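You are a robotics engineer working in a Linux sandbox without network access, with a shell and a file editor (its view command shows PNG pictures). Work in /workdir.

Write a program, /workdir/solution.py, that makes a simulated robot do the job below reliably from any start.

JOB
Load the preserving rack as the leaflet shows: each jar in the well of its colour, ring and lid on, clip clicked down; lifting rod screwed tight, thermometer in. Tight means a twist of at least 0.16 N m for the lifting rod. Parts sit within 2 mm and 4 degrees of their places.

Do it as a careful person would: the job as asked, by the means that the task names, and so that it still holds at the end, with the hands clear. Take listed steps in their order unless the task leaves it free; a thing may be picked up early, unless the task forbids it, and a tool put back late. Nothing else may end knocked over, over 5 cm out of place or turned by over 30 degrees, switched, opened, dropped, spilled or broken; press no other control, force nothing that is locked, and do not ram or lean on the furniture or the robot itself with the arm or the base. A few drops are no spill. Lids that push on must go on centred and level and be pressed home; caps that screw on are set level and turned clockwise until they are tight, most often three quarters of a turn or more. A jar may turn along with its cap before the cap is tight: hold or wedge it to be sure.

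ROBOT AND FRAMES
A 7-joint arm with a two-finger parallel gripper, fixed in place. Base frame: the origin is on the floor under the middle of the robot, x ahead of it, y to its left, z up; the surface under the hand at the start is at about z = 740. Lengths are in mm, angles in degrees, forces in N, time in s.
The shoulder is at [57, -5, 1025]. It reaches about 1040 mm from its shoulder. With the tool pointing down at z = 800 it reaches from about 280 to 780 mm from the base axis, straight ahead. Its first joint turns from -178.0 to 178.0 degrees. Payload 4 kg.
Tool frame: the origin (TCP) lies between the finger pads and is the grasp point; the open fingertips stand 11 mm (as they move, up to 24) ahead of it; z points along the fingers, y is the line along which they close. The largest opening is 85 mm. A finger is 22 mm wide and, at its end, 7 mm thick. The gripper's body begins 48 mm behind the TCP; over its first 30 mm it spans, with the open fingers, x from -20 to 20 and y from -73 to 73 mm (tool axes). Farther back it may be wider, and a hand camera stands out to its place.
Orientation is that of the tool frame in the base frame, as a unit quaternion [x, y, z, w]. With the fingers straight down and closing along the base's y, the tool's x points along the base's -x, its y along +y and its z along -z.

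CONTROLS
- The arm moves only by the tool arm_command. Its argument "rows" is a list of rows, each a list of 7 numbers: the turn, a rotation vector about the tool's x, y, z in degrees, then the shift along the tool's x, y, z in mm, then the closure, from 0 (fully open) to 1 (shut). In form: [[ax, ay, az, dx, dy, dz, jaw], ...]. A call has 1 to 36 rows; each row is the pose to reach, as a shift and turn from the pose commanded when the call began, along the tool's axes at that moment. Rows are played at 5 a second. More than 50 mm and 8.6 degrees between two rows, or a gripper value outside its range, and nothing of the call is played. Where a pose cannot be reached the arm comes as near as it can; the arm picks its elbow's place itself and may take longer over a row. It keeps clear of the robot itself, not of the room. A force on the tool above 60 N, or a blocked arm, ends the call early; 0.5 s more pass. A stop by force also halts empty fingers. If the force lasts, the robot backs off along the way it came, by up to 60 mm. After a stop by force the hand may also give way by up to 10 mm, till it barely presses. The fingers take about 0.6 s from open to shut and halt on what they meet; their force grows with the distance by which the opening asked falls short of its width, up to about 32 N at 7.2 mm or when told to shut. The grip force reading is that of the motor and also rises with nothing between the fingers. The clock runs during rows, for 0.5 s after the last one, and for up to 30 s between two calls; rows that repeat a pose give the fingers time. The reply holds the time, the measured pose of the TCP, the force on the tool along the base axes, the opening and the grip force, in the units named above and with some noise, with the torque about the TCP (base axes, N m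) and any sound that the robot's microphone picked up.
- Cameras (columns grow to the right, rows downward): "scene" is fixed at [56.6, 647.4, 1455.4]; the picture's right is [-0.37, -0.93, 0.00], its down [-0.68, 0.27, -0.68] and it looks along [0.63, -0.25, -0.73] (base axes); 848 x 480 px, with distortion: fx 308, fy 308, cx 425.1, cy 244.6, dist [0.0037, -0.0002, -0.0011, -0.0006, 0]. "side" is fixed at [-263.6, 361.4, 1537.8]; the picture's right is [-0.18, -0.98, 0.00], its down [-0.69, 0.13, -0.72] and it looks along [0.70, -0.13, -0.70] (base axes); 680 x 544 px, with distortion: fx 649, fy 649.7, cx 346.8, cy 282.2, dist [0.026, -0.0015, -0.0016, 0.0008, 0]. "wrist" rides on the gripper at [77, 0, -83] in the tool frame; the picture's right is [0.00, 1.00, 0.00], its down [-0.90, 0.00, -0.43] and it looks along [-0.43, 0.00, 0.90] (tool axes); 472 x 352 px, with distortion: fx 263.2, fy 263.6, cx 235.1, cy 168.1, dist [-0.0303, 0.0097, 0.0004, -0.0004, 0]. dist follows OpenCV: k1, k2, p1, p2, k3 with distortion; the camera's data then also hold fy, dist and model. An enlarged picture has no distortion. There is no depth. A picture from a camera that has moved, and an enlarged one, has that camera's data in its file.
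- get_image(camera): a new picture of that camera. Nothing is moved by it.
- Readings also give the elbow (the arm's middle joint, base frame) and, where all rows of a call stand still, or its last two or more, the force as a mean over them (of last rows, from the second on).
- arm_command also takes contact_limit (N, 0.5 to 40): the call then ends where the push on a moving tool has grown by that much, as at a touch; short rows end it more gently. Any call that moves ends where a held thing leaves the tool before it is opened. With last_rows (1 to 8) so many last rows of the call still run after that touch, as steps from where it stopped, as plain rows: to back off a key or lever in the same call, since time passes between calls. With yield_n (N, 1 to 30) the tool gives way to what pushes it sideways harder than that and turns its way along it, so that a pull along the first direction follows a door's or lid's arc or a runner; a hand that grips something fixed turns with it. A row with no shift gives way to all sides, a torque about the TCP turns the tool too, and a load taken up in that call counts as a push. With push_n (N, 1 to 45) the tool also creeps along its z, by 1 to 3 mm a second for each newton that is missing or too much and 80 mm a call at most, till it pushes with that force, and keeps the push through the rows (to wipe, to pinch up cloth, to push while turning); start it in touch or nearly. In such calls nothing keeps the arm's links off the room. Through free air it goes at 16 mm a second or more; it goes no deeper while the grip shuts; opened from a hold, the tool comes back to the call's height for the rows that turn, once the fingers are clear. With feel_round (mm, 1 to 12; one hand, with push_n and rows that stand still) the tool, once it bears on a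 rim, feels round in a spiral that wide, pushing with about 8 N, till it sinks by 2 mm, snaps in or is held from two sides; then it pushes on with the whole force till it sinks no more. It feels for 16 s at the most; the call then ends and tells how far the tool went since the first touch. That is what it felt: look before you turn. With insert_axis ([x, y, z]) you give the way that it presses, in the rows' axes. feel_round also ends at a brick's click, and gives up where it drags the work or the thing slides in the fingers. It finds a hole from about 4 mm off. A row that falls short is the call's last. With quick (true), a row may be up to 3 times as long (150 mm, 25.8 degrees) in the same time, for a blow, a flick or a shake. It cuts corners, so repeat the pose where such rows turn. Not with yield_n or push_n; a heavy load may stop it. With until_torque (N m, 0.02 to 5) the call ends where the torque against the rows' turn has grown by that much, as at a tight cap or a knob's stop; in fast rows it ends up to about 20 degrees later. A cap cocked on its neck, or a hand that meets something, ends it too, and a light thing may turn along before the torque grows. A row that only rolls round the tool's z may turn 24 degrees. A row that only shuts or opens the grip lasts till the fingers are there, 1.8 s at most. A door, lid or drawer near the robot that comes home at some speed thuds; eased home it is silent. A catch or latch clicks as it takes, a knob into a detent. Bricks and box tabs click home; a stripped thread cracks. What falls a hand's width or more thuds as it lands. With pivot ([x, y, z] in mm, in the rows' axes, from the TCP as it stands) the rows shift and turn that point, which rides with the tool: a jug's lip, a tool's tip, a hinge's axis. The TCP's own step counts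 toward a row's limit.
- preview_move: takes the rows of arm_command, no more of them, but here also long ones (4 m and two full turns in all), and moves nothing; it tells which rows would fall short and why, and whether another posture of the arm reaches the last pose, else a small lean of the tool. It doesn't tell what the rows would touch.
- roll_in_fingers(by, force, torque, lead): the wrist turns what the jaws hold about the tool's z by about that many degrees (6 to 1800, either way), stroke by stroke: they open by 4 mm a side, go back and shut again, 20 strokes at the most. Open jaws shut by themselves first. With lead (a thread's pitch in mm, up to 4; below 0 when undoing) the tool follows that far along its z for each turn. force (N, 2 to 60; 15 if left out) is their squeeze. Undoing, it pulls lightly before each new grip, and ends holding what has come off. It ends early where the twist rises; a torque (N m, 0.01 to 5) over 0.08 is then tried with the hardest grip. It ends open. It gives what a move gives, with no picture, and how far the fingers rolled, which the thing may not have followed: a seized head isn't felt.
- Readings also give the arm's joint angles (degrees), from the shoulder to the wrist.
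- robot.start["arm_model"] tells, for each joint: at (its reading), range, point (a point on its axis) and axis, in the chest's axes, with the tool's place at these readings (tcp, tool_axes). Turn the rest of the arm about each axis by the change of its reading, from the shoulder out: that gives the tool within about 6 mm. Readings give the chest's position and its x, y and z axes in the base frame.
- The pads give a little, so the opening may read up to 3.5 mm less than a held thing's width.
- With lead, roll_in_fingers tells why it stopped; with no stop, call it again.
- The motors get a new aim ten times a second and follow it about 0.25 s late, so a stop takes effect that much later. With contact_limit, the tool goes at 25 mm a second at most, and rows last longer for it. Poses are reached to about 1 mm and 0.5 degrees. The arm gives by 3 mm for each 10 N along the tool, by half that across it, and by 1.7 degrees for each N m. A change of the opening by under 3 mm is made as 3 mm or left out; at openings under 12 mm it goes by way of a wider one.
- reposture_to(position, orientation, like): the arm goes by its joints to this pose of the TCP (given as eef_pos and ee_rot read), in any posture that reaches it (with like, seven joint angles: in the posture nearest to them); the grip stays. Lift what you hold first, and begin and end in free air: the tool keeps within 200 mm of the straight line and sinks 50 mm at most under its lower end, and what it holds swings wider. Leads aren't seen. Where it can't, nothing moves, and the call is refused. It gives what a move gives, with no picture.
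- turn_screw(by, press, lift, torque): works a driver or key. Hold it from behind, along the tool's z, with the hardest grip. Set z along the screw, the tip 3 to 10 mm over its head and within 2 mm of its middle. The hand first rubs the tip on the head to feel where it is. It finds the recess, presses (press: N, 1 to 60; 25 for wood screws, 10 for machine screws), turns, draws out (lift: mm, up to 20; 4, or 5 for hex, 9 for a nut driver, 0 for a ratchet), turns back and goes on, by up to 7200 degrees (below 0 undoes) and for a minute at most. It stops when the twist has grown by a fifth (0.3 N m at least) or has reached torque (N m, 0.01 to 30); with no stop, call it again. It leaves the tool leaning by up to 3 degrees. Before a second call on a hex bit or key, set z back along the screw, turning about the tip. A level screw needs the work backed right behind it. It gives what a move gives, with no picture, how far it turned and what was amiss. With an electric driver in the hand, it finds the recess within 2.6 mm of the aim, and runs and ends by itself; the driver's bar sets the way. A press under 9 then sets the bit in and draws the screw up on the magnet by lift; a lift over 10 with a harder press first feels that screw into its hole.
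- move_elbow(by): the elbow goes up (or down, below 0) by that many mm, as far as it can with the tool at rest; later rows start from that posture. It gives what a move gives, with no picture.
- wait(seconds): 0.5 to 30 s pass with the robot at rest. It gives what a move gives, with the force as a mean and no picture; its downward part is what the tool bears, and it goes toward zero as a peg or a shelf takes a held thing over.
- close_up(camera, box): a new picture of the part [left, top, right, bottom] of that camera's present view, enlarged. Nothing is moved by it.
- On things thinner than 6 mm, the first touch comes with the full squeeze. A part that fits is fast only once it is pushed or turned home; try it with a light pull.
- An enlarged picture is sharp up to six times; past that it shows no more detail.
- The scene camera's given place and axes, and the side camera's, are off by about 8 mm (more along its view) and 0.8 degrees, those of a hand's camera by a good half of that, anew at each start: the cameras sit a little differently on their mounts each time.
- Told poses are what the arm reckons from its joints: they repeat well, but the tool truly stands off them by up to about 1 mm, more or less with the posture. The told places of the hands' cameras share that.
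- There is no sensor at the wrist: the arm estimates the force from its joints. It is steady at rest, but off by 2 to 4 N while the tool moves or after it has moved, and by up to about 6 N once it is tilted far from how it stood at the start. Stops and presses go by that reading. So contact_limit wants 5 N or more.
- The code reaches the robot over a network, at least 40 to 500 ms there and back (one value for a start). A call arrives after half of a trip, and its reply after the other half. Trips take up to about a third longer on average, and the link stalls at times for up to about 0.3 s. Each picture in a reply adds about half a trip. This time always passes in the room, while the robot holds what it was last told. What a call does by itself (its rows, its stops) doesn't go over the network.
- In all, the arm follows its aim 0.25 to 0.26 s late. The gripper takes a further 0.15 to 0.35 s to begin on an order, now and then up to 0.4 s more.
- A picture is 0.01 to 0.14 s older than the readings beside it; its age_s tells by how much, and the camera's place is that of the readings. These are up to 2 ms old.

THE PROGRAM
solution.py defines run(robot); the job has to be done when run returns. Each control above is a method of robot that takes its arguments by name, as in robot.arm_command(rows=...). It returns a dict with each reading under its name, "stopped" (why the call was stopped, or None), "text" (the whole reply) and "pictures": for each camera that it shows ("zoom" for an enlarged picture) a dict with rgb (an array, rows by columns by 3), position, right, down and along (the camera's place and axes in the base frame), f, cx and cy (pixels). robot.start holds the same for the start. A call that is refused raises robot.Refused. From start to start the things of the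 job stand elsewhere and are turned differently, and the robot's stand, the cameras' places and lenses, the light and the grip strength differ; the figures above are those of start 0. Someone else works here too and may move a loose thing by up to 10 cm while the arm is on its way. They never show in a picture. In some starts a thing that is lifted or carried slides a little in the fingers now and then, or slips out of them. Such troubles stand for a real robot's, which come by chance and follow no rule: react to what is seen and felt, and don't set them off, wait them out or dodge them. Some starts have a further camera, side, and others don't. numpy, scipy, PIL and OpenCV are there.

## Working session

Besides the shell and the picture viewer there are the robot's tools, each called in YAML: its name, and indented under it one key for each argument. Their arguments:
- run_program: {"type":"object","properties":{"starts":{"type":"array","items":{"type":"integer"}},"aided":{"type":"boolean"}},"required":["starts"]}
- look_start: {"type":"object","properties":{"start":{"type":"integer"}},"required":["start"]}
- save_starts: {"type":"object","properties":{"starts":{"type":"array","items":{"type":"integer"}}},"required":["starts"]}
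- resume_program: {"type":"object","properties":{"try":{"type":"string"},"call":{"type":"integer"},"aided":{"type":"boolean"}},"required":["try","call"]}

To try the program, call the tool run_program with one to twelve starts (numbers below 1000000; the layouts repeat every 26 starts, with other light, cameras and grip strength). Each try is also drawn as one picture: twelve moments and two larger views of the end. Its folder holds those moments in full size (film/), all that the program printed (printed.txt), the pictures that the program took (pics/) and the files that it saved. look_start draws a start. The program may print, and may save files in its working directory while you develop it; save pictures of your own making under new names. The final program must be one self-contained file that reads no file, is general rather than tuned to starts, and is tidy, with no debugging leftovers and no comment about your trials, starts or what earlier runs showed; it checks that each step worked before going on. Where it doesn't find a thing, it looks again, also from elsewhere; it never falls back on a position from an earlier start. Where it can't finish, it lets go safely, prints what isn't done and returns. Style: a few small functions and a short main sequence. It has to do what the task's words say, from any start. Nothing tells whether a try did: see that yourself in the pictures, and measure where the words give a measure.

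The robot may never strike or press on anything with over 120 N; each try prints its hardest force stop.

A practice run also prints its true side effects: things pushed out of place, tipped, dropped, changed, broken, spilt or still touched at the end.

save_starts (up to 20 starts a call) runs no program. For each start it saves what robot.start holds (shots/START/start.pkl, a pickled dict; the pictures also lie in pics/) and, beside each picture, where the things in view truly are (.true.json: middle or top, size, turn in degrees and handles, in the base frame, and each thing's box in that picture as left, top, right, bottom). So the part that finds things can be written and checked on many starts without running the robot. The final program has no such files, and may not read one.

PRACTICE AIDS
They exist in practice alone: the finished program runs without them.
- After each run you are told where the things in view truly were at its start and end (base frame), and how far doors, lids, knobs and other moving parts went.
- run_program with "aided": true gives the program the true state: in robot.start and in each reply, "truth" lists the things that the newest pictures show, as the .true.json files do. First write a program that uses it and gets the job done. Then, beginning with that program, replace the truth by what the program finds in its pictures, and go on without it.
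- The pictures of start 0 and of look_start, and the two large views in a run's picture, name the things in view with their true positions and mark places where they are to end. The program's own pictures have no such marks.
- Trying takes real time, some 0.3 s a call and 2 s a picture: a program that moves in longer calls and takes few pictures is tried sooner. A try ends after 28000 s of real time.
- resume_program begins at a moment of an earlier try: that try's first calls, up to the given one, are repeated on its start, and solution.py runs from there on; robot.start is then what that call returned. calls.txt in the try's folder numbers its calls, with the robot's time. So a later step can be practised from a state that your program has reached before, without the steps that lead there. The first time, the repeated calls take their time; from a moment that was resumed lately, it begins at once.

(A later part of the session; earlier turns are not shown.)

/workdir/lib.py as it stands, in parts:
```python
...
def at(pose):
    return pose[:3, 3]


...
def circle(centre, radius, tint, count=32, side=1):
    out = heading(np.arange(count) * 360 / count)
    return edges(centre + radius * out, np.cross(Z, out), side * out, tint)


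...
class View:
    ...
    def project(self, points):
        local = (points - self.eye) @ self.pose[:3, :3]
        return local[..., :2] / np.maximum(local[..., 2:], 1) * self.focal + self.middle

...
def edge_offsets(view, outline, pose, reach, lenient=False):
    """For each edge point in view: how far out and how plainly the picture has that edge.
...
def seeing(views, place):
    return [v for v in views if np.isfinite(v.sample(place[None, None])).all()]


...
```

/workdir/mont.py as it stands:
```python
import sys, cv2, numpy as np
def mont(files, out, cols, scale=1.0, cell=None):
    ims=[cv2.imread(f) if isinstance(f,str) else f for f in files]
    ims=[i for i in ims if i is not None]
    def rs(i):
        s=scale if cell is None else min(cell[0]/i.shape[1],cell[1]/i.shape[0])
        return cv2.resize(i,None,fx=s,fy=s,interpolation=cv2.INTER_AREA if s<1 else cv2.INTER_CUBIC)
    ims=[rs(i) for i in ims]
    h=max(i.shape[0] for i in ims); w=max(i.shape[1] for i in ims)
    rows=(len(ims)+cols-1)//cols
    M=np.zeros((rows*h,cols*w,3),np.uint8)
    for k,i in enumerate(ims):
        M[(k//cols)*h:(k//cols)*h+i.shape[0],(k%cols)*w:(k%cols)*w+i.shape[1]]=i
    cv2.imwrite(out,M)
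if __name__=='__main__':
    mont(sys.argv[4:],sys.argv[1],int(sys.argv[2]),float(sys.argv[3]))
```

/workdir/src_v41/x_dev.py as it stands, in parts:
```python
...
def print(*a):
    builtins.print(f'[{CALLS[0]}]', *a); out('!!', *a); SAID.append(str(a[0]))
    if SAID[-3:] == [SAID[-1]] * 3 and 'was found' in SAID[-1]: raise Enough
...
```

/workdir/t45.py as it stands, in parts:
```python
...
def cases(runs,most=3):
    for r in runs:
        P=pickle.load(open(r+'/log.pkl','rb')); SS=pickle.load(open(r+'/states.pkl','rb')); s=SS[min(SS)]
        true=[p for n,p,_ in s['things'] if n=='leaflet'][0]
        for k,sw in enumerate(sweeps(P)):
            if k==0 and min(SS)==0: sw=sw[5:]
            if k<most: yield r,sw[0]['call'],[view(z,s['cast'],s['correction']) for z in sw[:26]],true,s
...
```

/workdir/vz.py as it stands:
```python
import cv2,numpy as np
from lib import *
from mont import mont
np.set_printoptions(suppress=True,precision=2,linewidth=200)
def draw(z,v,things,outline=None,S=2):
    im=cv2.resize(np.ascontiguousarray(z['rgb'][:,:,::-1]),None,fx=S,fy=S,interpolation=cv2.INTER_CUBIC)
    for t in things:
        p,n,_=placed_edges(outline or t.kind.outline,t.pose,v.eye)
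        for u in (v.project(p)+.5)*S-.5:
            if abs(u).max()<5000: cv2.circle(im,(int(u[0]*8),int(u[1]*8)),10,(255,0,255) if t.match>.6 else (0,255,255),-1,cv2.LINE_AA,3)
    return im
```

```bash
cd /workdir; cat src/f_hand.py
```

```text
# ---------------------------------------------------------------- choosing grasps and places

TILTS = 0, 10, 20, 35, 45, 52, 58
STEEP = -0.45                           # the fingers always point down by more than this


@dataclass
class Grasp:
    pose: np.ndarray                    # the hand, in the thing's frame
    opening: float
    width: float                        # what the fingers read when they hold it
    cost: float = 0.0
    shallow: bool = False               # the fingertips feel their way down to what the thing lies on


def pinch(place, facing, tilt, width):
    """The hand with the low end of its pads, shut to `width`, at a place."""
    x = -11 * np.clip(tilt / 40, -1, 1)
    lift = (11 - abs(x)) * abs(np.sin(np.radians(tilt)))
    return tool(place + Z * lift, facing, tilt) @ shift([-x, 0, -fingertip(width)])


def is_upright(thing, within=25):
    return between(thing.pose[:3, 2], Z) < within


def grasp_of(thing, hand, opening, width, cost=0.0, shallow=False):
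    return Grasp(inverse(thing.pose) @ hand, opening, width, cost, shallow)


def jar_grasps(jar):
    return [grasp_of(jar, tool(carry(jar.pose, Z * 52), facing, tilt), opening, 53.5, tilt / 8 + cost)
            for facing in ROUND for tilt in (0, 8, 16, 26) for opening, cost in ((74, 0), (63, 1))
            if is_upright(jar, 6)]


def lid_grasps(lid):
    return [grasp_of(lid, pinch(lid.place + Z * 2.5, facing, tilt, 54), opening, 53.5, tilt / 12 + cost)
            for facing in ROUND for tilt in (0, 10, 20, 30, 42) for opening, cost in ((70, 0), (62, 1))
            if is_upright(lid, 4)]


def tab_grasps(ring, depth=7, cost=0):
    """The fingers reach down past both sides of the tab."""
    return [Grasp(shift([39 + out, 0, -depth]) @ turn([lean, tilt, 0]) @ pinch(O, 180, 0, 12), 19, 11,
                  cost + out + (abs(lean) + abs(tilt)) / 2, depth < 0)
            for out in (0, 2) for lean in (0, -3, 3) for tilt in (0, -3, 3)]


def tab_tip_grasps(ring):
    """The very fingertips pinch the tab where it lies flat on something."""
    return tab_grasps(ring, -1.8, 4)


def push_grasps(ring, way):
    """The open fingers stand behind the ring, outside of its rails."""
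    behind = flat(ring.place, bearing(way)) @ shift([-33, 0, -4])
    return [grasp_of(ring, behind @ turn([lean, tilt, 0]) @ pinch(O, 180, 0, 39), 39, 39,
                     (abs(lean) + abs(tilt)) / 4) for lean in (0, -3, 3, -6, 6) for tilt in (0, -6, 6)]


def rake_grasps(thing, way):
    """The shut fingertips stand just over the table behind a part of the thing."""
    grasps, foot = [], flat(thing.place * [1, 1, 0] + Z * (TABLE + 6), bearing(way))
    for behind, aside, side, tilt in itertools.product(
            range(5, 50, 8), (0, -9, 9), (0, -12, 12), TILTS):
        hand = pinch(carry(foot, [-behind, aside, 0]), radial(thing.place)[1] + side, tilt, 0)
        if hand_gap(hand, 0, thing.points) > 2:
            grasps.append(grasp_of(thing, hand, 0, 0, behind / 15 + abs(aside) / 6 + tilt / 30))
    return grasps


def turning_clip_grasps(clip):
    """Across the legs of a clip on its side, and aslant, so that the same hand can stand it on its feet."""
    place, way = carry(clip.pose, Z * 2) - Z * 6.3, bearing(-clip.pose[:3, 2])
    return [grasp_of(clip, pinch(place, way, tilt, 61), opening, 60, cost + abs(tilt - 45) / 15)
            for tilt in (45, 40, 50) for opening, cost in ((76, 0), (68, 1)) if abs(clip.pose[2, 1]) > 0.95]


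def hump_grasps(clip):
    along = bearing(clip.pose[:3, 0])
    return [grasp_of(clip, pinch(carry(clip.pose, Z * 11), along + back, tilt, 16), 32, 16, abs(tilt) / 8)
            for back in (0, 180) for tilt in (0, 10, 20, 30) if is_upright(clip, 8)]


def head_grasps(thing):
    """Over the head toward the foot, so that the same hand can hold a stick or a jar upright."""
    height, width, depth = {ROD: (0, 31, 8), THERMOMETER: (0, 42, 12)}.get(thing.kind, (40, 53, 12))
    place, way = carry(thing.pose, Z * height), bearing(-thing.pose[:3, 2])
    return [grasp_of(thing, tool(place, way, tilt) @ shift(Z * (depth - fingertip(width))), width + 16, width,
                     abs(tilt - 45) / 10) for tilt in (45, 38, 52)]


def face_grasps(stick):
    """Between the two faces of the head, short of the shaft. The rod's knob tapers, so it holds less well."""
    along, (width, cost) = stick.pose[:3, 2], (25.5, 7) if stick.kind is ROD else (12, 2.5)
    askew, short = about(stick.place, swing(along * [1, 1, 0], along)), shift(-Z * (6 + fingertip(width)))
    return [grasp_of(stick, askew @ tool(stick.place, bearing(along) + side, tilt) @ short, width + 14, width,
                     cost + tilt / 25) for side in (90, -90) for tilt in TILTS]


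def any_grasps(thing):
    """All ways to pinch the thing, however it lies."""
    grasps, body = face_grasps(thing) if thing.kind in STICKS else [], thing.points
    twins = np.arange(0, 180, 7.5) if thing.kind.twins is ROUND else thing.kind.twins
    for p, twin, side in itertools.product(thing.kind.pinches, twins, (1, -1)):
        frame = thing.pose @ turn(Z * twin)
        place, across = carry(frame, p.place), side * frame[:3, :3] @ p.across
        slope = abs(between(across, Z) - 90)
        for tilt in TILTS if slope < 50 else ():
            hand = about(place, swing(across * [1, 1, 0], across)) @ pinch(
                place - Z * p.depth, bearing(across) + 90, tilt, p.width)
            if hand_gap(hand, p.width + 3, body) > 0:
                cost = p.cost + (slope + tilt) / 20 + max(0, 3.5 - hand_gap(hand, p.width + p.room, body))
                grasps.append(grasp_of(thing, hand, p.width + p.room, p.width, cost, p.depth < 0))
    return grasps


def backed(hand):
    return hand @ shift(-Z * 72 / max(-hand[2, 2], 0.75))


def raised(hand, height=70):
    return shift(Z * height) @ hand


def awkwardness(hand, opening, obstacles):
    """The cost of having the hand at a thing, and of the ways there and back; infinite if it won't do."""
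    if hand[2, 2] > STEEP or wrist_angles(hand) is None:
        return np.inf
    poses = hand, backed(hand), raised(hand)
    cost = sum(map(strain, poses)) / 2
    if cost == np.inf or hand_bottom(hand, opening) < TABLE - 0.5:
        return np.inf
    near = obstacles[apart(obstacles, at(hand)) < 330]
    gap = min(hand_gap(pose, opening, near) for pose in (*poses, hand @ shift(-Z * 25)))
    return cost + max(0, 10 - gap) / 3 if gap > 1.5 else np.inf


def ranked_grasps(bench, thing, grasps):
    """The grasps that will do, with their costs, the best first; none is tried more than twice."""
    obstacles, costs = bench.obstacles(thing), []
    for grasp in grasps:
        hand = thing.pose @ grasp.pose
        repeats = sum(np.allclose(hand, pose, rtol=0, atol=[0.1, 0.1, 0.1, 8]) for pose in bench.tried)
        costs.append(grasp.cost + (0, 2, np.inf)[min(repeats, 2)]
                     + awkwardness(hand, grasp.opening, obstacles))
    return [(c, g) for c, g in sorted(zip(costs, grasps), key=lambda pair: pair[0]) if c < np.inf]


def ranked_targets(bench, thing, grasp, targets, roll):
    """The targets, and their twins, at which the grasp can deliver the thing; the best first."""
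    obstacles, found = bench.obstacles(thing), []
    for i, target in enumerate(targets):
        for pose in (target @ turn(Z * a) for a in thing.kind.twins):
            cost = awkwardness(pose @ grasp.pose, grasp.opening, obstacles)
            if cost < np.inf:
                found.append((cost + i / 10 + abs(wrist_angles(pose @ grasp.pose)[3] - roll) / 150, pose))
        if found and min(cost for cost, _ in found) < 1.5 + i / 8:
            break
    return sorted(found, key=lambda pair: pair[0])


def best_grasp(bench, thing, grasps, targets):
    """The least awkward grasp that serves for both taking and placing, with its cost."""
    best, ups = (np.inf, None), [(t @ turn(Z * a))[2, :3] for t in targets[:1] for a in thing.kind.twins]
    grasps = [g for g in grasps if any(up @ g.pose[:3, 2] < STEEP for up in ups)]
    for cost, grasp in ranked_grasps(bench, thing, grasps)[:25]:
        if cost < best[0] - 0.7:
            placed = ranked_targets(bench, thing, grasp, targets, wrist_angles(thing.pose @ grasp.pose)[3])
            if placed and cost + placed[0][0] < best[0]:
                best = cost + placed[0][0], grasp
    return best


def free_spots(bench, thing):
    """Roomy places within easy reach, the best first."""
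    nearest = cKDTree(bench.obstacles(thing)[:, :2])
    spots = [polar(r, a, TABLE) for r in range(380, 690, 25) for a in np.arange(-80, 110, 1500 / r)]
    room = [min(nearest.query(s[:2])[0], depth_in(bench.table, s) + 10, 110) for s in spots]
    worth = [r - apart(s, thing.place) / 25 - abs(radial(s)[0] - 540) / 10 for r, s in zip(room, spots)]
    chosen = []
    for i in np.argsort(worth)[::-1]:
        if room[i] > 45 and len(chosen) < 12 and all(apart(spots[i], s) > 55 for s in chosen):
            chosen.append(spots[i])
    return chosen


def free_poses(bench, thing, rest, next_grasps):
    """Poses on free table in which one of the next grasps will be easy."""
    obstacles = bench.obstacles(thing)
    nearest, found = cKDTree(obstacles[:, :2]), []
    for i, spot in enumerate(free_spots(bench, thing)):
        for angle in range(0, 360, 30 if len(thing.kind.headings(rest)) > 1 else 360):
            there = Thing(thing.kind, flat(spot, radial(spot)[1] + angle) @ rest)
            if (nearest.query(there.points[:, :2])[0].min() > 18
                    and min(depth_in(bench.table, p) for p in there.points[::7]) > 25):
                grasps = next_grasps(there)
                cost = min((awkwardness(there.pose @ g.pose, g.opening, obstacles)
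                            for g in grasps if g.cost < grasps[0].cost + 0.6), default=0)
                found.append((cost + i / 5, there.pose))
    return [pose for cost, pose in sorted(found, key=lambda pair: pair[0])[:14] if cost < 8]


# ---------------------------------------------------------------- taking and setting down

def holds(arm, grasp):
    return grasp.width - 4.5 < arm.width < grasp.width + 3.5


def look_again(bench, thing, slack=LEVEL):
    """Updates a thing's pose from a new picture; tells how far it was off."""
    view = bench.picture(thing.points)
    for lenient, needed in ((False, thing.kind.sure / 2), (bool(thing.views), 0.8 * thing.kind.sure)):
        seen = fit(thing.kind, thing.pose, [view], 5, slack, lenient=lenient)
        if seen.match > needed:
            break
    else:
        bench.forget(thing, thing.place)
        raise Trouble(f"the {thing.kind.name} is not where it should be")
    if thing.views and apart(seen.place, thing.place) < 5:
        seen = fit(thing.kind, seen.pose, [view] * 4 + thing.views, 2, lenient=lenient)
    else:
        thing.views = []
    off = np.linalg.norm(seen.points - thing.points, axis=1).max()
    thing.pose = seen.pose
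    return off


def approach(bench, thing, grasp):
    """Goes over the thing, looks at it once more and lowers the open fingers; tells the hand's aim."""
    arm = bench.arm
    bench.tried.append(thing.pose @ grasp.pose)
    for _ in range(3):
        arm.opening = grasp.opening
        hand = thing.pose @ grasp.pose
        arm.travel(backed(hand), bench.obstacles(), then=[hand, raised(hand)])
        if look_again(bench, thing) < 6:
            break
    hand = thing.pose @ grasp.pose
    if awkwardness(hand, grasp.opening, bench.obstacles(thing)) == np.inf:
        raise Misfit(f"no room for the hand at the {thing.kind.name}")
    arm.line(hand @ shift(-Z * 34))
    touched = arm.line(hand @ shift(-Z * 8), contact_limit=8)
    if touched or arm.line(hand @ shift(Z * 4 * grasp.shallow), contact_limit=6):
        if np.linalg.norm(at(arm.pose) - at(hand)) > 3.5:
            raise Trouble(f"the hand met something at the {thing.kind.name}")
    return hand


def take(bench, thing, grasp):
    arm, hand = bench.arm, approach(bench, thing, grasp)
    if grasp.width > 30:                # if they shut on nothing, the fingertips would press the table
        arm.grip(grasp.width - 7)
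    if arm.width > grasp.width - 4.5:
        arm.grip(grasp.width - 1.5 if grasp.shallow else 0)
    if not holds(arm, grasp):
        arm.grip(grasp.opening)
        raise Trouble(f"the fingers missed the {thing.kind.name}")
    sideways = Y * at(inverse(arm.pose) @ hand)[1]
    arm.load = Thing(thing.kind, inverse(arm.pose @ shift(sideways)) @ thing.pose)
    bench.held = thing, grasp
    if arm.line(raised(arm.pose), 10):
        raise Trouble(f"the {thing.kind.name} did not come up")


def regauge(bench, reach, slack, **how):
    """Measures how the thing sits in the fingers now; tells whether it was seen there."""
    arm = bench.arm
    expected = Thing(arm.load.kind, arm.pose @ arm.load.pose)
    view = bench.picture(expected.points, 2 * reach)
    seen = fit(expected.kind, expected.pose, [view], reach, slack, arm.pose @ shift(Z * 15), **how)
    if seen.match > 0.45:
        arm.load.pose = inverse(arm.pose) @ seen.pose
    return seen.match > 0.45


def bring(bench, targets, height=45):
    """Carries the thing over one of the targets and tells which."""
    arm, (thing, grasp) = bench.arm, bench.held
    for _, target in ranked_targets(bench, thing, grasp, targets, arm.reading["joint angles"][6])[:6]:
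        hand = target @ inverse(arm.load.pose)
        path = arm.plan(raised(hand, height), bench.obstacles(thing), then=[hand])
        if path:
            if arm.follow(path) or not arm.is_holding:
                raise Trouble(f"the {thing.kind.name} did not arrive")
            return target
    raise Trouble(f"no way to bring the {thing.kind.name} to its place")


def lower(bench, target, entry=3.0):
    """Lowers the thing till it bears on something; tells how much too high it is then."""
    arm = bench.arm
    hand = target @ inverse(arm.load.pose)
    arm.line(raised(hand, entry + 12), 10)
    if not arm.line(raised(hand, entry + 2), contact_limit=7):
        arm.line(raised(hand, -6), contact_limit=6)
    return arm.pose[2, 3] - hand[2, 3]


def feel_in(bench, target, depth):
    """Lowers the thing `depth` into its hole; where it bears on the rim, tries a little to each side."""
    arm, (thing, grasp) = bench.arm, bench.held
    across = bearing(arm.pose[:3, 1])
    for distance, angle in [(0, 0), *itertools.product((2.2, 4.4), (90, -90, 0, 180))]:
        high = lower(bench, shift(distance * heading(across + angle)) @ target, depth)
        if high < depth / 2:
            if -4.5 < high < 8 and holds(arm, grasp):
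                return
            break
        arm.nudge(Z * 6)
    arm.nudge(Z * depth, step=10)
    raise Trouble(f"the {thing.kind.name} does not go in")


def let_go(bench, pose=None):
    """Opens the fingers and draws the hand back."""
    arm, (thing, grasp) = bench.arm, bench.held
    thing.pose, thing.views = arm.pose @ arm.load.pose if pose is None else pose, []
    arm.load = bench.held = None
    arm.grip(grasp.opening)
    arm.line(backed(arm.pose), 15)


def settled(bench, target):
    """The target, moved level to where the held thing is."""
    return shift((at(bench.arm.pose @ bench.arm.load.pose) - at(target)) * [1, 1, 0]) @ target


def set_down(bench, targets):
    """Sets the thing down by touch, as it may have slid in the fingers."""
    target = bring(bench, targets)
    lower(bench, target, 20)
    if not bench.arm.is_holding:
        raise Trouble(f"the {bench.held[0].kind.name} slipped out")
    let_go(bench, settled(bench, target))


def is_covered(bench, thing):
    """Whether a stick lies on or over the thing."""
    for stick in bench.loose(ROD) + bench.loose(THERMOMETER):
        if stick is not thing:
            distance, nearest = cKDTree(thing.points[:, :2]).query(stick.points[:, :2])
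            under = thing.points[nearest[distance < 5], 2].max(initial=0)
            if (stick.points[distance < 5, 2] > under).any():
                return True
    return False


def handiest(bench, things, grasps_of, targets_of):
    """The thing that is easiest to move, with its grasp and its targets; or None."""
    best = np.inf, None
    for thing in sorted(things, key=lambda t: radial(t.place)[0]):
        if best[0] > 3 and not is_covered(bench, thing):
            targets = targets_of(thing)
            cost, grasp = best_grasp(bench, thing, grasps_of(thing), targets)
            if cost < best[0]:
                best = cost, (thing, grasp, targets)
    return best[1]


def move_one(bench, things, grasps_of, rest, next_grasps):
    """Sets one of the things on free table, ready for its next grasp; tells whether it could."""
    choice = handiest(bench, things, grasps_of, lambda t: free_poses(bench, t, rest, next_grasps))
    if choice:
        take(bench, *choice[:2])
        set_down(bench, choice[2])
        bench.tried = []
    return bool(choice)
```

```bash
cd /workdir; cat src/g_job.py src/h_run.py; cat mk.sh; cat t34.py
```

```text
# ---------------------------------------------------------------- getting hold of the parts

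def stages(kind):
    """How a thing gets handier, the best first: by which grasps, into which rest, for which grasps next."""
    if kind is CLIP:
        ways = ((turning_clip_grasps, 0, hump_grasps), (any_grasps, 1, turning_clip_grasps),
                (any_grasps, 2, hump_grasps))
    elif kind is LID:
        ways = [(any_grasps, 0, lid_grasps)]
    elif kind is RING:
        ways = [(any_grasps, 0, tab_tip_grasps)]
    elif kind in STICKS:
        ways = [(any_grasps, 0, head_grasps)]
    else:
        ways = (any_grasps, 0, jar_grasps), (any_grasps, 1, head_grasps)
    return [(grasps, kind.rests[rest], next_grasps) for grasps, rest, next_grasps in ways]


def lay_aside(bench, things):
    return any(move_one(bench, things, *stage) for stage in stages(things[0].kind))


def rake_in(bench, thing):
    """Draws a low thing over free table toward the robot and into the open; tells whether it could."""
    others = cKDTree(bench.obstacles(thing))
    ways = 80 * heading(radial(thing.place)[1] + np.array([180, 150, 210, 120, 240]))
    for way in sorted(ways, key=lambda way: -min(others.query(thing.points + way)[0].min(), 80)):
        swept = np.vstack([thing.points + way * share for share in (0.25, 0.5, 0.75, 1)])
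        if others.query(swept)[0].min() > 5 and bench.on_table(thing.place + 1.5 * way):
            choice = handiest(bench, [thing], lambda t: rake_grasps(t, way), lambda t: [shift(way) @ t.pose])
            if choice:
                hand = approach(bench, thing, choice[1])
                bench.arm.line(shift(way) @ hand, 8)
                bench.arm.line(backed(bench.arm.pose))
                survey(bench)
                return True
    return False


def make_room(bench, things):
    """Moves away what lies nearest to things that can't be taken, or else rakes one of them in."""
    movable = *STICKS, LID, CLIP, *JARS.values()
    others = [t for kind in movable for t in bench.loose(kind) if t not in things]
    gaps = {t: min(cKDTree(t.points).query(thing.points)[0].min() for thing in things) for t in others}
    if not (any(gaps[t] < 90 and lay_aside(bench, [t]) for t in sorted(others, key=gaps.get))
            or any(t.kind in (CLIP, LID, *STICKS) and rake_in(bench, t) for t in things)):
        raise Trouble(f"no {things[0].kind.name} can be taken")


def way_out(bench, ring):
    """For a ring that lies in line on a pair of rails, the push that brings its tab out past their ends."""
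    for board in bench.of(BOARD):
        local = inverse(board.pose) @ ring.pose
        (x, y, z), side = at(local), np.sign(local[0, 0])
        if abs(x) < RAIL_END - 35 and abs(abs(y) - 42.5) < 4 and abs(z - 15) < 3 and abs(local[0, 0]) > 0.98:
            return board.pose[:3, 0] * 1.025 * ((RAIL_END - 22) * side - x)
    return None


def slide_ring(bench, rings):
    """Pushes the foremost ring along its rails, or else lays one aside; tells whether it could."""
    arm, in_line = bench.arm, [ring for ring in rings if way_out(bench, ring) is not None]
    foremost = sorted(in_line, key=lambda ring: np.linalg.norm(way_out(bench, ring)))[:1]
    choice = handiest(bench, foremost, lambda ring: push_grasps(ring, way_out(bench, ring)),
                      lambda ring: [shift(way_out(bench, ring)) @ ring.pose])
    if not choice:
        return lay_aside(bench, rings)
    ring, board = choice[0], bench.of(BOARD)[0]
    hand, way = approach(bench, ring, choice[1]), way_out(bench, ring)
    if way is None:
        raise Trouble("the ring has left its rails")
    arm.line(shift(way + 4 * unit(way)) @ hand, 8)
    arm.nudge(-3 * unit(way))
    arm.line(backed(arm.pose))
    ring.pose = shift(way) @ ring.pose
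    views = bench.look(board.place, 130, 300)
    for thing in (board, *in_line) if views else ():
        thing.pose, thing.views = fit(thing.kind, thing.pose, views).pose, views
    return True


def fetch(bench, kind, grasps_of, target, prepare=lay_aside):
    """Takes a thing in a grasp that can deliver it, first of all one that lies astray on the rack."""
    for _ in range(6):
        likely = [thing for thing in bench.loose(kind) if thing.match > 0.5]
        things = bench.on_rack(likely) or likely or bench.loose(kind)
        if not things:
            raise Trouble(f"no {kind.name} was found")
        choice = handiest(bench, things, grasps_of, lambda thing: [target])
        if choice:
            take(bench, *choice[:2])
            return choice[0]
        if not prepare(bench, things):
            make_room(bench, things)
    raise Trouble(f"no {kind.name} can be taken")


def deliver(bench, target, height=45):
    """Carries the thing over its place on the rack and tells the pose to lower it to."""
    target = bring(bench, [target], height)
    if not holds(bench.arm, bench.held[1]):
        raise Trouble(f"the {bench.held[0].kind.name} has slid in the fingers")
    check_rack(bench)
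    return target


# ---------------------------------------------------------------- the steps of the job

def confirm(bench, thing, target, slack):
    """Looks whether a thing that was let go sits right."""
    look_again(bench, thing, slack)
    tilt, high = between(thing.pose[:3, 2], Z), thing.place[2] - target[2, 3]
    if apart(thing.place, at(target)) > 3.5 or tilt > 5 or abs(high) > 4.5:
        raise Trouble(f"the {thing.kind.name} does not sit right")
    return thing


def in_well(bench, colour, height, angle=0.0):
    return bench.rack @ flat(WELL_CIRCLE * heading(WELLS[colour]) + Z * (7 + height), angle)


def seat_jar(bench, colour):
    jar = fetch(bench, JARS[colour], jar_grasps, in_well(bench, colour, 0))
    target = deliver(bench, in_well(bench, colour, 0))
    feel_in(bench, target, 16)
    let_go(bench, target)
    return jar


def seat_ring(bench, colour):
    def grasps_of(ring):
        return tab_grasps(ring) + (tab_tip_grasps(ring) if way_out(bench, ring) is None else [])

    arm, target = bench.arm, in_well(bench, colour, 56, 0 if colour in ("purple", "yellow") else 180)
    ring = fetch(bench, RING, grasps_of, target, slide_ring)
    deliver(bench, target)
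    if not regauge(bench, 5, (4, 0.4, 3, 0.7, 5, 0.7)):
        raise Trouble("the ring is not in the fingers")
    for height in (22, 11, 0.8):
        arm.line(raised(target @ inverse(arm.load.pose), height), 5)
    let_go(bench)
    return confirm(bench, ring, target, (3, 3, 2, 3, 3, 5))


def feel_top(bench, lid):
    """Touches the middle of a lid with the shut fingertips; they meet it too early unless it is on."""
    grasps = [grasp_of(lid, pinch(lid.place + Z * 12, facing, 0, 0), 0, 0, shallow=True) for facing in ROUND]
    for _, grasp in ranked_grasps(bench, lid, grasps)[:1]:
        approach(bench, lid, grasp)
        bench.arm.line(backed(bench.arm.pose))


def seat_lid(bench, colour):
    lid = fetch(bench, LID, lid_grasps, in_well(bench, colour, 58))
    target = deliver(bench, in_well(bench, colour, 58))
    high = lower(bench, target, 10)
    if high > 11 or not bench.arm.is_holding:
        raise Trouble("the lid does not go on")
    bench.arm.nudge(-Z * 4)
    bench.arm.nudge(Z * 3)
    let_go(bench, settled(bench, target))
    confirm(bench, lid, target, (3, 3, 0, 0, 0, 0))
    if abs(high) > 2.5:
        feel_top(bench, lid)
    return lid


def press_down(arm, place, snaps):
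    """Presses straight down in steps till one more snap is heard, or the force grows too high."""
    free = arm.reading["force"][2]
    for _ in range(12):
        if arm.snaps == snaps and arm.reading["force"][2] - free < 34:
            arm.nudge((place - at(arm.pose)) * [0.7, 0.7, 0] - Z * 3.5)
    arm.nudge(Z * max(arm.reading["force"][2] - 3, 0) * 0.55)


def seat_clip(bench, colour):
    clip = fetch(bench, CLIP, hump_grasps, in_well(bench, colour, 63, 90))
    target = deliver(bench, in_well(bench, colour, 63, 90), 55)
    arm, snaps = bench.arm, bench.arm.snaps
    if lower(bench, target, 26) > 12:
        raise Trouble("the clip does not go over the lid")
    press_down(arm, at(target @ inverse(arm.load.pose)), snaps)
    if arm.snaps == snaps:
        raise Trouble("the clip did not click")
    let_go(bench, target)
    return clip


def gauge_tip(bench, near):
    """Finds where the tip of the upright stick is, by touching bare table and looking at it there."""
    arm, stick = bench.arm, bench.held[0]
    spots = sorted(free_spots(bench, stick)[:6], key=lambda spot: apart(spot, near))
    high = lower(bench, bring(bench, [shift(spot - Z * stick.bounds[0, 2]) for spot in spots], 25))
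    arm.load.pose = arm.load.pose @ shift(-Z * high)
    arm.nudge(Z * 12)
    tip = rod_tip if stick.kind is ROD else thermometer_tip
    if not regauge(bench, 9, (0, 0.3, 0, 0.5, 5, 0.5), outline=tip, lenient=True):
        raise Trouble(f"the {stick.kind.name} is not upright in the fingers")


def insert_stick(bench, kind):
    """Takes a stick by its head, turns it upright and stands it in its hole."""
    arm, target, depth = bench.arm, bench.in_hole(kind), HOLES[kind][1]
    stick = fetch(bench, kind, head_grasps, target)
    gauge_tip(bench, at(target))
    target = deliver(bench, target, depth + 20)
    feel_in(bench, target, depth)
    arm.nudge(-Z * 3)
    arm.grip(bench.held[1].opening)
    arm.grip(0)
    if not holds(arm, bench.held[1]):
        raise Trouble(f"the {kind.name} did not stay upright")
    let_go(bench, target)
    return stick


def screw_tight(bench, rod):
    arm, hand = bench.arm, tool(rod.place + Z * 6, radial(rod.place)[1])
    arm.opening = 50
    arm.travel(backed(hand), bench.obstacles())
    arm.line(raised(hand, 25))
    arm.line(hand, contact_limit=8)
    for _ in range(6):
        reply = arm.call("roll_in_fingers", by=720, force=15, torque=0.25, lead=1.5)
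        tight = "rose to the torque" in reply["text"]
        if tight or arm.width < 20:
            break
    if arm.width < 20:
        bench.forget(rod, rod.place)
    arm.grip(50)
    arm.line(backed(arm.pose))
    if not tight:
        raise Trouble("the rod did not come tight")


def seat_rod(bench):
    standing = [rod for rod in bench.loose(ROD) if is_upright(rod)]
    rod = standing[0] if standing else insert_stick(bench, ROD)
    screw_tight(bench, rod)
    return rod


def seat_thermometer(bench):
    return insert_stick(bench, THERMOMETER)


def steps():
    """The steps in the leaflet's order."""
    closing, others = (seat_ring, seat_lid, seat_clip), ("green", "purple", "yellow")
    return ([(seat_jar, colour) for colour in WELLS] + [(step, "orange") for step in closing]
            + [(step, colour) for step in closing for colour in others] + [(seat_rod,), (seat_thermometer,)])


# ---------------------------------------------------------------- the main sequence

def empty_hand(bench):
    """Draws the hand up and puts back what it still holds."""
    arm = bench.arm
    arm.nudge(Z * np.clip(TABLE + 170 - arm.pose[2, 3], 0, 70), step=10)
    if bench.held and arm.is_holding:
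        set_down(bench, [bench.held[0].pose])
    elif bench.held:
        bench.forget(bench.held[0], at(arm.pose))
        arm.load = bench.held = None


def withdraw(bench):
    """Leaves the hand empty and clear; a thing that can't be put back is lowered where it is."""
    arm = bench.arm
    with contextlib.suppress(Trouble, arm.robot.Refused):
        empty_hand(bench)
    if bench.held:
        arm.nudge(Z * (TABLE - arm.pose[2, 3]), contact_limit=6)
        let_go(bench)
    arm.straighten(bench.obstacles())


def recover(bench):
    """After any trouble, and at first: frees the hand and looks over the table."""
    if not bench.surveyed:
        empty_hand(bench)
        survey(bench)


def undone(bench):
    return [step for step in steps() if all(thing.seated != step for thing in bench.things)]


def advance(bench):
    """Does the first step that is not done, with new tries after any trouble; tells whether it could."""
    bench.tried = []
    for tries in range(10):
        try:
            recover(bench)
            seat, *details = undone(bench)[0]
            seat(bench, *details).seated = (seat, *details)
            return True
        except (Trouble, bench.arm.robot.Refused) as trouble:
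            print(f"Trouble: {trouble}")
            bench.surveyed &= isinstance(trouble, Misfit) and tries % 3 < 2
    return False


def run(robot):
    bench = Bench(robot)
    for _ in range(2 * len(steps())):
        if not (undone(bench) and advance(bench)):
            break
    withdraw(bench)
    for seat, *colour in undone(bench):
        print("Not done:", *colour, seat.__name__.removeprefix("seat_"))
#!/bin/bash
cd /workdir; cat src/[a-h]_*.py > lib.py; cat lib.py "$@" > solution.py
"t34.py RUN...: first minus last film frame, to see fixtures that moved"
import sys,glob,cv2,numpy as np
from mont import mont
ims=[]
for r in sys.argv[1:]:
    f=sorted(glob.glob(r+'/film/*.png')); a,b=(cv2.imread(x) for x in (f[0],f[-1]))
    g=lambda x:cv2.cvtColor(x,cv2.COLOR_BGR2GRAY)
    im=cv2.merge([g(a),g(a),g(b)]); im=cv2.resize(im,(480,272),interpolation=cv2.INTER_AREA)
    cv2.putText(im,r[5:],(5,18),0,.6,(0,255,255),2); ims.append(im)
mont(ims,'tmp/m.png',4,1)
```

```bash
cd /workdir; cat src/b_arm.py
```

```text
# ---------------------------------------------------------------- the arm

SHOULDER = np.array([60.0, 0.0, 1025.0])
UPPER_ARM, FOREARM, HAND = 420.8, 314.4, 309.5
WIDE = 85.0
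DOWN = turn(X * 180)


def tool(place, facing, tilt=0.0):
    """The hand pointing down, its camera toward `facing`, its fingers tilted that way."""
    return flat(place, facing) @ turn(-Y * tilt) @ DOWN


def radial(place):
    """Distance and bearing of a place from the shoulder."""
    return apart(place, SHOULDER), bearing(place - SHOULDER)


def polar(distance, angle, height):
    return SHOULDER * [1, 1, 0] + distance * heading(angle) + Z * height


def wrist_angles(pose):
    """Joints 4 to 7 with the elbow up, or None where the pose is out of reach."""
    wrist = at(pose) - HAND * pose[:3, 2] - SHOULDER
    cosine = (wrist @ wrist - UPPER_ARM ** 2 - FOREARM ** 2) / (2 * UPPER_ARM * FOREARM)
    if not -0.79 < cosine < 0.975:
        return None
    elbow = np.arccos(cosine)
    pitch = (np.arctan2(np.hypot(*wrist[:2]), wrist[2]) + elbow
             - np.arctan2(FOREARM * np.sin(elbow), UPPER_ARM + FOREARM * cosine))
    forearm = turn(Z * bearing(wrist)) @ turn(Y * np.degrees(pitch))
    m = forearm[:3, :3].T @ pose[:3, :3] @ np.diag([-1, -1, 1])
    q5, q6 = -bearing(m[:, 2]), between(m[:, 2], Z)
    q7 = -bearing(m[2] * [-1, 1, 1])
    if abs(q5) > 115:
        q5, q6, q7 = wrap(q5 + 180), -q6, wrap(q7 + 180)
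    return (np.degrees(elbow), q5, q6, q7) if abs(q6) < 110 else None


def strain(pose):
    """How awkward a pose is for the arm: 0 is easy, infinite is out of reach."""
    angles = wrist_angles(pose)
    if angles is None:
        return np.inf
    q4, q5, q6, q7 = angles
    excess = [(28 - q4) / 12, (q4 - 130) / 15, (abs(q5) - 75) / 30, min(25 - q6, 40) / 15,
              (q6 - 95) / 15, (abs(q7) - 125) / 25]
    return np.maximum(excess, 0).sum() + abs(q7) / 400


def fingertip(opening):
    """How far the fingertips stand ahead of the TCP."""
    return np.sqrt(57 ** 2 - max(opening / 2 - 6.3, 0) ** 2) - 32.8


def hand_boxes(opening):
    """Low and high corners of boxes round the half of the hand with y > 0, pads first."""
    t, h = fingertip(opening), opening / 2
    return np.array([
        [(-11, h, t - 6), (11, h + 7.5, t)], [(-11, h, t - 24), (11, h + 14, t - 6)],
        [(-14, h, t - 38), (14, h + 22, t - 24)], [(-20, h, t - 62), (20, h + 34, t - 38)],
        [(-20, 0, -105), (20, max(h + 34, 66), min(t - 62, -48))], [(-38, 0, -145), (38, 42, -82)],
        [(-46, 0, -360), (46, 46, -145)], [(-56, 0, -124), (-30, 18, -85)],
        [(38, 0, -130), (98, 16, -84)], [(30, 0, -169), (77, 46, -142)]], float)


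def corners(boxes):
    picks = np.array(list(itertools.product((0, 1), repeat=3)))
    return boxes[:, picks, [0, 1, 2]]


def box_gap(points, boxes):
    gaps = np.maximum(boxes[:, 0] - points[:, None], points[:, None] - boxes[:, 1]).max(2)
    return gaps.min(initial=100.0)


def hand_gap(pose, opening, obstacles):
    """Room between the hand and the nearest of the obstacle points."""
    local = carry(inverse(pose), obstacles)
    local[:, 1] = abs(local[:, 1])
    near = (abs(local[:, 0]) < 130) & (local[:, 1] < 110) & (local[:, 2] < 60)
    return box_gap(local[near], hand_boxes(opening))


def hand_bottom(pose, opening):
    points = corners(hand_boxes(opening)).reshape(-1, 3)
    return carry(pose, np.vstack([points, points * [1, -1, 1]]))[:, 2].min()


def to_polar(pose, roll_hint):
    """Distance, bearing, height, the fingers' lean and their roll, as seen from the shoulder."""
    distance, angle = radial(at(pose))
    local = turn(-Z * angle) @ pose
    lean = swing(-Z, local[:3, 2])
    roll = bearing((inverse(lean) @ local)[:3, 0])
    return np.array([distance, angle, pose[2, 3], *turn_of(lean)[:2],
                     roll_hint + wrap(roll - roll_hint)])


def from_polar(c):
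    return flat(polar(*c[:3]), c[1]) @ turn([c[3], c[4], 0]) @ turn(Z * c[5]) @ DOWN


def sampled(waypoints, pace):
    """Poses along polar waypoints, at most `pace` times a row's limits apart."""
    poses = []
    for a, b in zip(waypoints, waypoints[1:]):
        d = abs(b - a)
        length = np.linalg.norm([d[0], np.radians(d[1]) * max(a[0], b[0]), d[2]])
        angle = np.hypot(np.hypot(d[3], d[4]), max(d[1], abs(b[1] - a[1] + b[5] - a[5])))
        count = int(np.ceil(max(length / 45, angle / 7.2) / pace - 0.01))
        poses += [from_polar(a + (b - a) * (i + 1) / count) for i in range(count)]
    return poses or [from_polar(waypoints[-1])]


def routes(a, b, pace):
    """Ways between two polar poses, from the most direct to the highest."""
    for level in TABLE + np.array([0, 130, 170, 220, 270, 330]):
        raised = [np.r_[c[:2], max(c[2], level), c[3:]] for c in (a, b)]
        drawn_in = [np.r_[min(c[0], 540), c[1:3], 0, 0, c[5]] for c in raised]
        for via in (raised, [raised[0], *drawn_in, raised[1]], drawn_in):
            yield sampled([a, *via, b], pace)


class Arm:
    """Moves the hand and keeps the latest readings."""

    def __init__(self, robot):
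        self.robot = robot
        self.reading = robot.start
        self.opening = min(robot.start["width"], WIDE)
        self.load = None
        self.snaps = 0

    @property
    def pose(self):
        rotation = Rotation.from_quat(self.reading["ee_rot"]).as_rotvec(degrees=True)
        return shift(self.reading["eef_pos"]) @ turn(rotation)

    @property
    def width(self):
        return self.reading["width"]

    @property
    def is_holding(self):
        return self.width > self.opening + 0.7

    def call(self, control, **arguments):
        self.reading = {**self.reading, **getattr(self.robot, control)(**arguments)}
        self.snaps += "snap" in self.reading["text"]
        return self.reading

    def rows(self, start, poses):
        rows, last = [], np.zeros(3)
        for step in (inverse(start) @ pose for pose in poses):
            short = turn_of(step)
            last = min(short, short - 360 * unit(short), key=lambda v: np.linalg.norm(v - last))
            rows.append([*last.tolist(), *at(step).tolist(), 1 - self.opening / WIDE])
        return rows

    def follow(self, poses, **limits):
        """Plays the poses; tells whether something stopped the arm."""
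        start = self.pose
        for i in range(0, len(poses), 36):
            if self.call("arm_command", rows=self.rows(start, poses[i:i + 36]), **limits)["stopped"]:
                return True
            start = poses[i:i + 36][-1]
        return False

    def line(self, goal, step=20.0, **limits):
        start = self.pose
        change = inverse(start) @ goal
        count = int(max(np.linalg.norm(at(change)) / step, np.linalg.norm(turn_of(change)) / 6)) + 1
        return self.follow([start @ shift(at(change) * s) @ turn(turn_of(change) * s)
                            for s in np.arange(1, count + 1) / count], **limits)

    def nudge(self, way, **limits):
        return self.line(shift(way) @ self.pose, **limits)

    def grip(self, opening):
        self.opening = float(np.clip(opening, 0, WIDE))
        self.follow([self.pose] * 4)

    def can_follow(self, poses):
        picks = np.unique(np.linspace(0, len(poses) - 1, 36).round().astype(int))
        rows = self.rows(self.pose, [poses[i] for i in picks])
        try:
            return "would fall short" not in self.robot.preview_move(rows=rows)["text"]
        except self.robot.Refused:
            return False

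    def room(self, pose, obstacles):
        """Room round the hand and its load at a pose."""
        opening = max(self.opening, self.width)
        gap = min(hand_gap(pose, opening, obstacles), hand_bottom(pose, opening) - TABLE)
        if self.load:
            held, box = pose @ self.load.pose, self.load.bounds[None]
            gap = min(gap, box_gap(carry(inverse(held), obstacles), box),
                      carry(held, corners(box)[0])[:, 2].min() - TABLE)
        return gap

    def plan(self, goal, obstacles, then=()):
        """A free path to the goal from which the poses in `then` can be reached, or None.

        Near a tight end the path may be tight as well; if it can, it gains room with the distance.
        """
        if wrist_angles(goal) is None:
            return None
        ends = np.array([at(self.pose), at(goal)])
        rooms = np.array([self.room(end, obstacles) for end in (self.pose, goal)])
        least = np.minimum(rooms - 2, 0.6 * rooms)

        def is_free(path, gain):
            return all(map(wrist_angles, path[3:])) and all(
                self.room(p, obstacles) > min(22, *(least + gain * apart(ends, at(p)))) for p in path)

        start, roll = to_polar(self.pose, self.reading["joint angles"][6]), wrist_angles(goal)[3]
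        rolls = [r for r in (roll, roll - 360, roll + 360) if abs(r) < 200]
        for gain, roll in itertools.product((0.12, 0), rolls):
            paths = routes(start, to_polar(goal, roll), 0.7 if self.load else 1)
            for path in itertools.islice((path for path in paths if is_free(path, gain)), 4):
                if self.can_follow([*path, *then]):
                    return path
        return None

    def straighten(self, obstacles):
        """Goes high over the table and brings the arm into its plain, elbow-up posture there."""
        angle = np.clip(radial(at(self.pose))[1], -80, 80)
        goal = tool(polar(450, angle, TABLE + 290), angle)
        q4, _, q6, _ = wrist_angles(goal)
        with contextlib.suppress(self.robot.Refused):
            self.follow(self.plan(goal, obstacles) or [])
            self.call("reposture_to", position=at(goal).tolist(),
                      orientation=Rotation.from_matrix(goal[:3, :3]).as_quat().tolist(),
                      like=[float(q) for q in (angle, 180 - q4 - q6, 0, q4, 0, q6, 0)])

    def travel(self, goal, obstacles, then=()):
        path = self.plan(goal, obstacles, then)
        if path is None:
            raise Misfit("no free way for the arm")
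        if self.follow(path):
            raise Trouble("the arm was stopped on its way")
```

```bash
cd /workdir; ./mk.sh; (time python t45.py runs/043_start91 runs/042_start91) 2>&1 | tail -30; python t34.py runs/042_start*; cat t31.py
```

```text
043_start91 507 26 2s 0.74 v5 [0. 0.] | 0.56 v5 [-0. 36.] | 0.53 v5 [ -0. -59.] | 0.51 v3 [  -0. -117.]
043_start91 658 26 2s 0.71 v5 [-0. -0.] | 0.58 v5 [-0. 84.] | 0.53 v3 [ -1. -35.] | 0.50 v3 [-182.  209.]
043_start91 809 26 2s 0.88 v5 [-0.  0.] | 0.73 v2 [  -0. -116.] | 0.71 v4 [ -0. -36.] | 0.69 v3 [-0. 69.]
043_start91 997 26 2s 0.69 v5 [0. 0.] | 0.53 v3 [ -1. -58.] | 0.51 v3 [  -1. -117.] | 0.49 v5 [-185.  295.]
043_start91 1152 26 2s 0.70 v5 [-0. -0.] | 0.53 v3 [ -1. -61.] | 0.52 v5 [-1. 36.] | 0.51 v5 [-0. 83.]
043_start91 1314 26 2s 0.77 v2 [  -0. -117.] | 0.76 v5 [0. 0.] | 0.62 v3 [-0. 69.] | 0.61 v5 [-0. 40.]
043_start91 1433 26 2s 0.72 v5 [-0. -0.] | 0.57 v5 [-0. 36.] | 0.56 v3 [ -0. -65.] | 0.48 v5 [  -0. -117.]
042_start91 28 26 2s 1.00 v3 [-0.  0.] | 0.73 v2 [  -0. -117.] | 0.70 v4 [ -0. -61.] | 0.60 v4 [ -1. 128.]
042_start91 200 26 2s 0.70 v5 [-0. -0.] | 0.55 v3 [  -0. -117.] | 0.53 v3 [ -1. -70.] | 0.49 v4 [-1. 71.]
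042_start91 549 26 2s 0.71 v5 [-0.  0.] | 0.54 v5 [-1. 84.] | 0.52 v3 [ -1. -57.] | 0.52 v2 [-182.  209.]
042_start91 664 26 2s 0.81 v5 [-0.  0.] | 0.74 v2 [  -0. -117.] | 0.70 v4 [ -1. -58.] | 0.61 v4 [-1. 66.]
042_start91 791 26 2s 0.71 v5 [-0.  0.] | 0.52 v3 [ -1. -60.] | 0.51 v3 [  -1. -116.] | 0.50 v5 [-186.  295.]
042_start91 942 26 2s 0.80 v5 [-0. -0.] | 0.65 v3 [ -1. -36.] | 0.60 v5 [-1. 36.] | 0.53 v5 [ -1. -72.]
042_start91 1101 26 2s 0.76 v5 [-0.  0.] | 0.76 v2 [  -0. -117.] | 0.62 v3 [-1. 52.] | 0.56 v4 [ -1. -60.]
042_start91 1252 26 2s 0.68 v5 [-0. -0.] | 0.54 v3 [ -1. -59.] | 0.50 v2 [-180.  168.] | 0.49 v5 [  -0. -116.]
042_start91 1403 26 2s 1.00 v3 [-0. -0.] | 0.74 v2 [  -0. -117.] | 0.71 v4 [ -1. -59.] | 0.51 v5 [-186.  295.]

real	0m38.589s
user	0m37.437s
sys	0m0.187s
"t31.py RUN[:STEP]...: leaflet estimate drawn on the sweep picture that shows each of its ends best"
import sys,pickle,numpy as np,cv2,lib as S
from vz import mont
ims=[]
for a in sys.argv[1:]:
    r,_,k=a.partition(':'); P=pickle.load(open(f'runs/{r}/log.pkl','rb')); s=pickle.load(open(f'runs/{r}/states.pkl','rb'))[int(k or 0)]
    pose=[p for n,p,_ in s['things'] if n=='leaflet'][0]
    vs=[]
    for p in P[5:34]:
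        rgb=cv2.imdecode(p['rgb'],1); v=S.View(dict(p,rgb=rgb),p['tool'],p['width'],s['correction']); vs.append((v,rgb))
    for e in (1,-1):
        q=S.carry(pose,[0,211*e,0]); v,rgb=min(vs,key=lambda x:np.linalg.norm(x[0].project(q)-np.array(x[1].shape[1::-1])/2))
        im=rgb[...,::-1].copy()
        for u in v.project(S.placed_edges(S.leaflet_outline,pose,v.eye)[0]): cv2.circle(im,tuple(np.int32(u)),3,(0,0,255),-1)
        cv2.putText(im,a[4:],(5,25),0,1,(0,255,255),2); ims.append(cv2.resize(im,(320,260)))
mont(ims,'tmp/m.png',min(len(ims),6),1)
```

View /workdir/tmp/m.png

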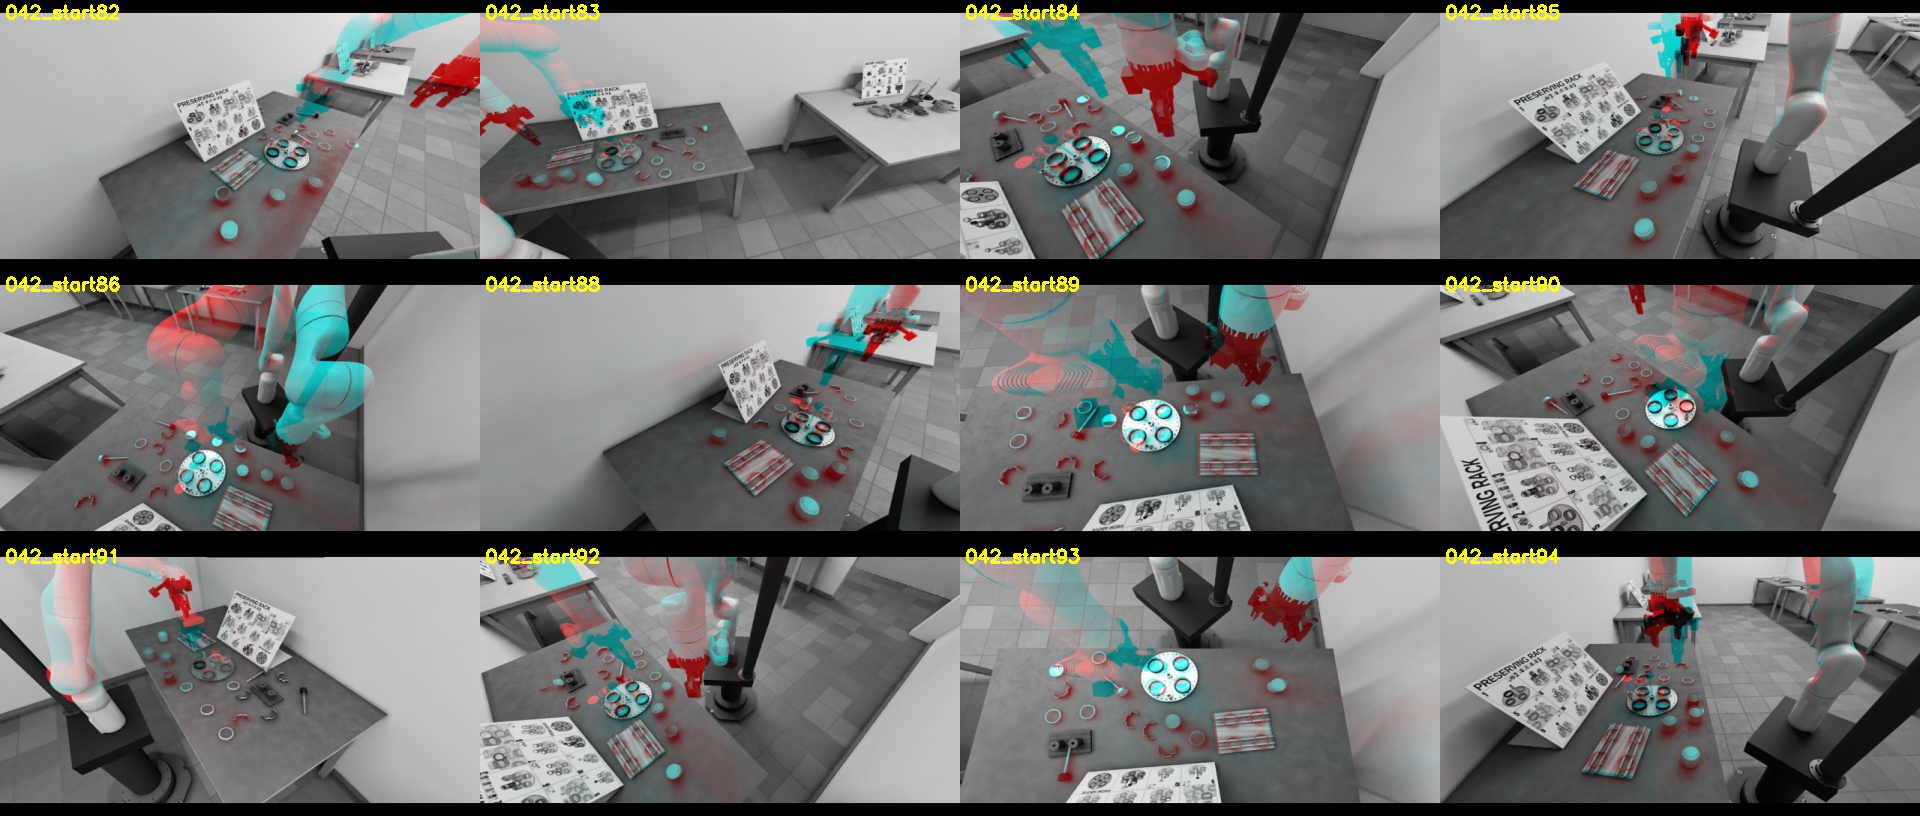

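```bash
cd /workdir; cat > t46.py <<'E'
import sys
from t45 import *
from vz import mont
ims=[]
for r,c,views,true,s in cases(['runs/043_start91'],9):
    if c!=1314: continue
    for v in seeing(views,at(true)):
        p,n,o,pl,px,g=edge_offsets(v,leaflet_outline,true,3)
        im=np.uint8(np.nan_to_num(np.exp(v.colours)-12).clip(0,255))[...,::-1].copy()
        im=cv2.convertScaleAbs(im,alpha=1.3)
        for u,a,b in zip(v.project(p),pl,o):
            cv2.circle(im,tuple(np.int32(u)),4,(0,255,0) if a>.7 and abs(b)<1.5 else (0,0,255),1)
        print(v.eye, len(p), pl.round(1), o.round(1))
        ims.append(cv2.resize(im,(640,500)))
mont(ims,'tmp/m.png',3,1)
E
python t46.py
```

```text
[ 533.21  225.15 1146.11] 8 [1. 1. 1. 1. 1. 1. 1. 1.] [-1.8 -1.8 -1.7 -1.8 -1.8 -1.7 -1.8 -1.8]
[ 581.77   35.01 1145.92] 12 [1. 1. 1. 1. 1. 1. 1. 1. 1. 1. 1. 1.] [-1.6 -1.6 -1.4 -1.5 -1.6 -1.5 -1.4 -1.4 -1.4 -1.4 -1.3 -1.3]
[ 719.32  -45.23 1145.59] 24 [1. 1. 1. 1. 1. 1. 1. 1. 1. 1. 1. 1. 1. 1. 1. 1. 1. 1. 1. 1. 1. 1. 1. 1.] [0.8 0.5 0.3 0.3 0.4 0.4 0.3 0.4 0.4 0.3 0.3 0.4 0.4 0.3 0.3 0.3 0.4 0.4 0.4 0.4 0.4 0.5 0.4 0.5]
[ 705.69  139.59 1145.4 ] 40 [1. 1. 1. 1. 1. 1. 1. 1. 1. 1. 1. 1. 1. 1. 1. 1. 1. 1. 1. 1. 1. 1. 1. 1. 1. 1. 1. 1. 1. 1. 1. 1. 1. 1. 1. 1. 1. 1. 1. 1.] [0.9 0.5 0.3 0.3 0.5 0.2 0.3 0.3 0.3 0.4 0.3 0.3 0.3 0.3 0.4 0.2 0.3 0.3 0.4 0.5 0.2 0.3 0.5 0.3 0.3 0.4 0.2 0.2 0.4 0.3 1.1 1.1 1.1 1.1 1.6 1.5 1.5 1.5 1.5 1.5]
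[ 641.15  314.35 1144.5 ] 25 [1. 1. 1. 1. 1. 1. 1. 1. 1. 1. 1. 1. 1. 1. 1. 1. 1. 1. 1. 1. 1. 1. 1. 1. 1.] [-0.1 -0.1 -0.1 -0.1 -0.1 -0.1 -0.1 -0.1 -0.  -0.1 -0.1 -0.1 -0.  -0.  -0.1 -0.1 -0.2 -0.1 -0.2  0.5  0.7  0.8  0.8  0.7  0.7]
```

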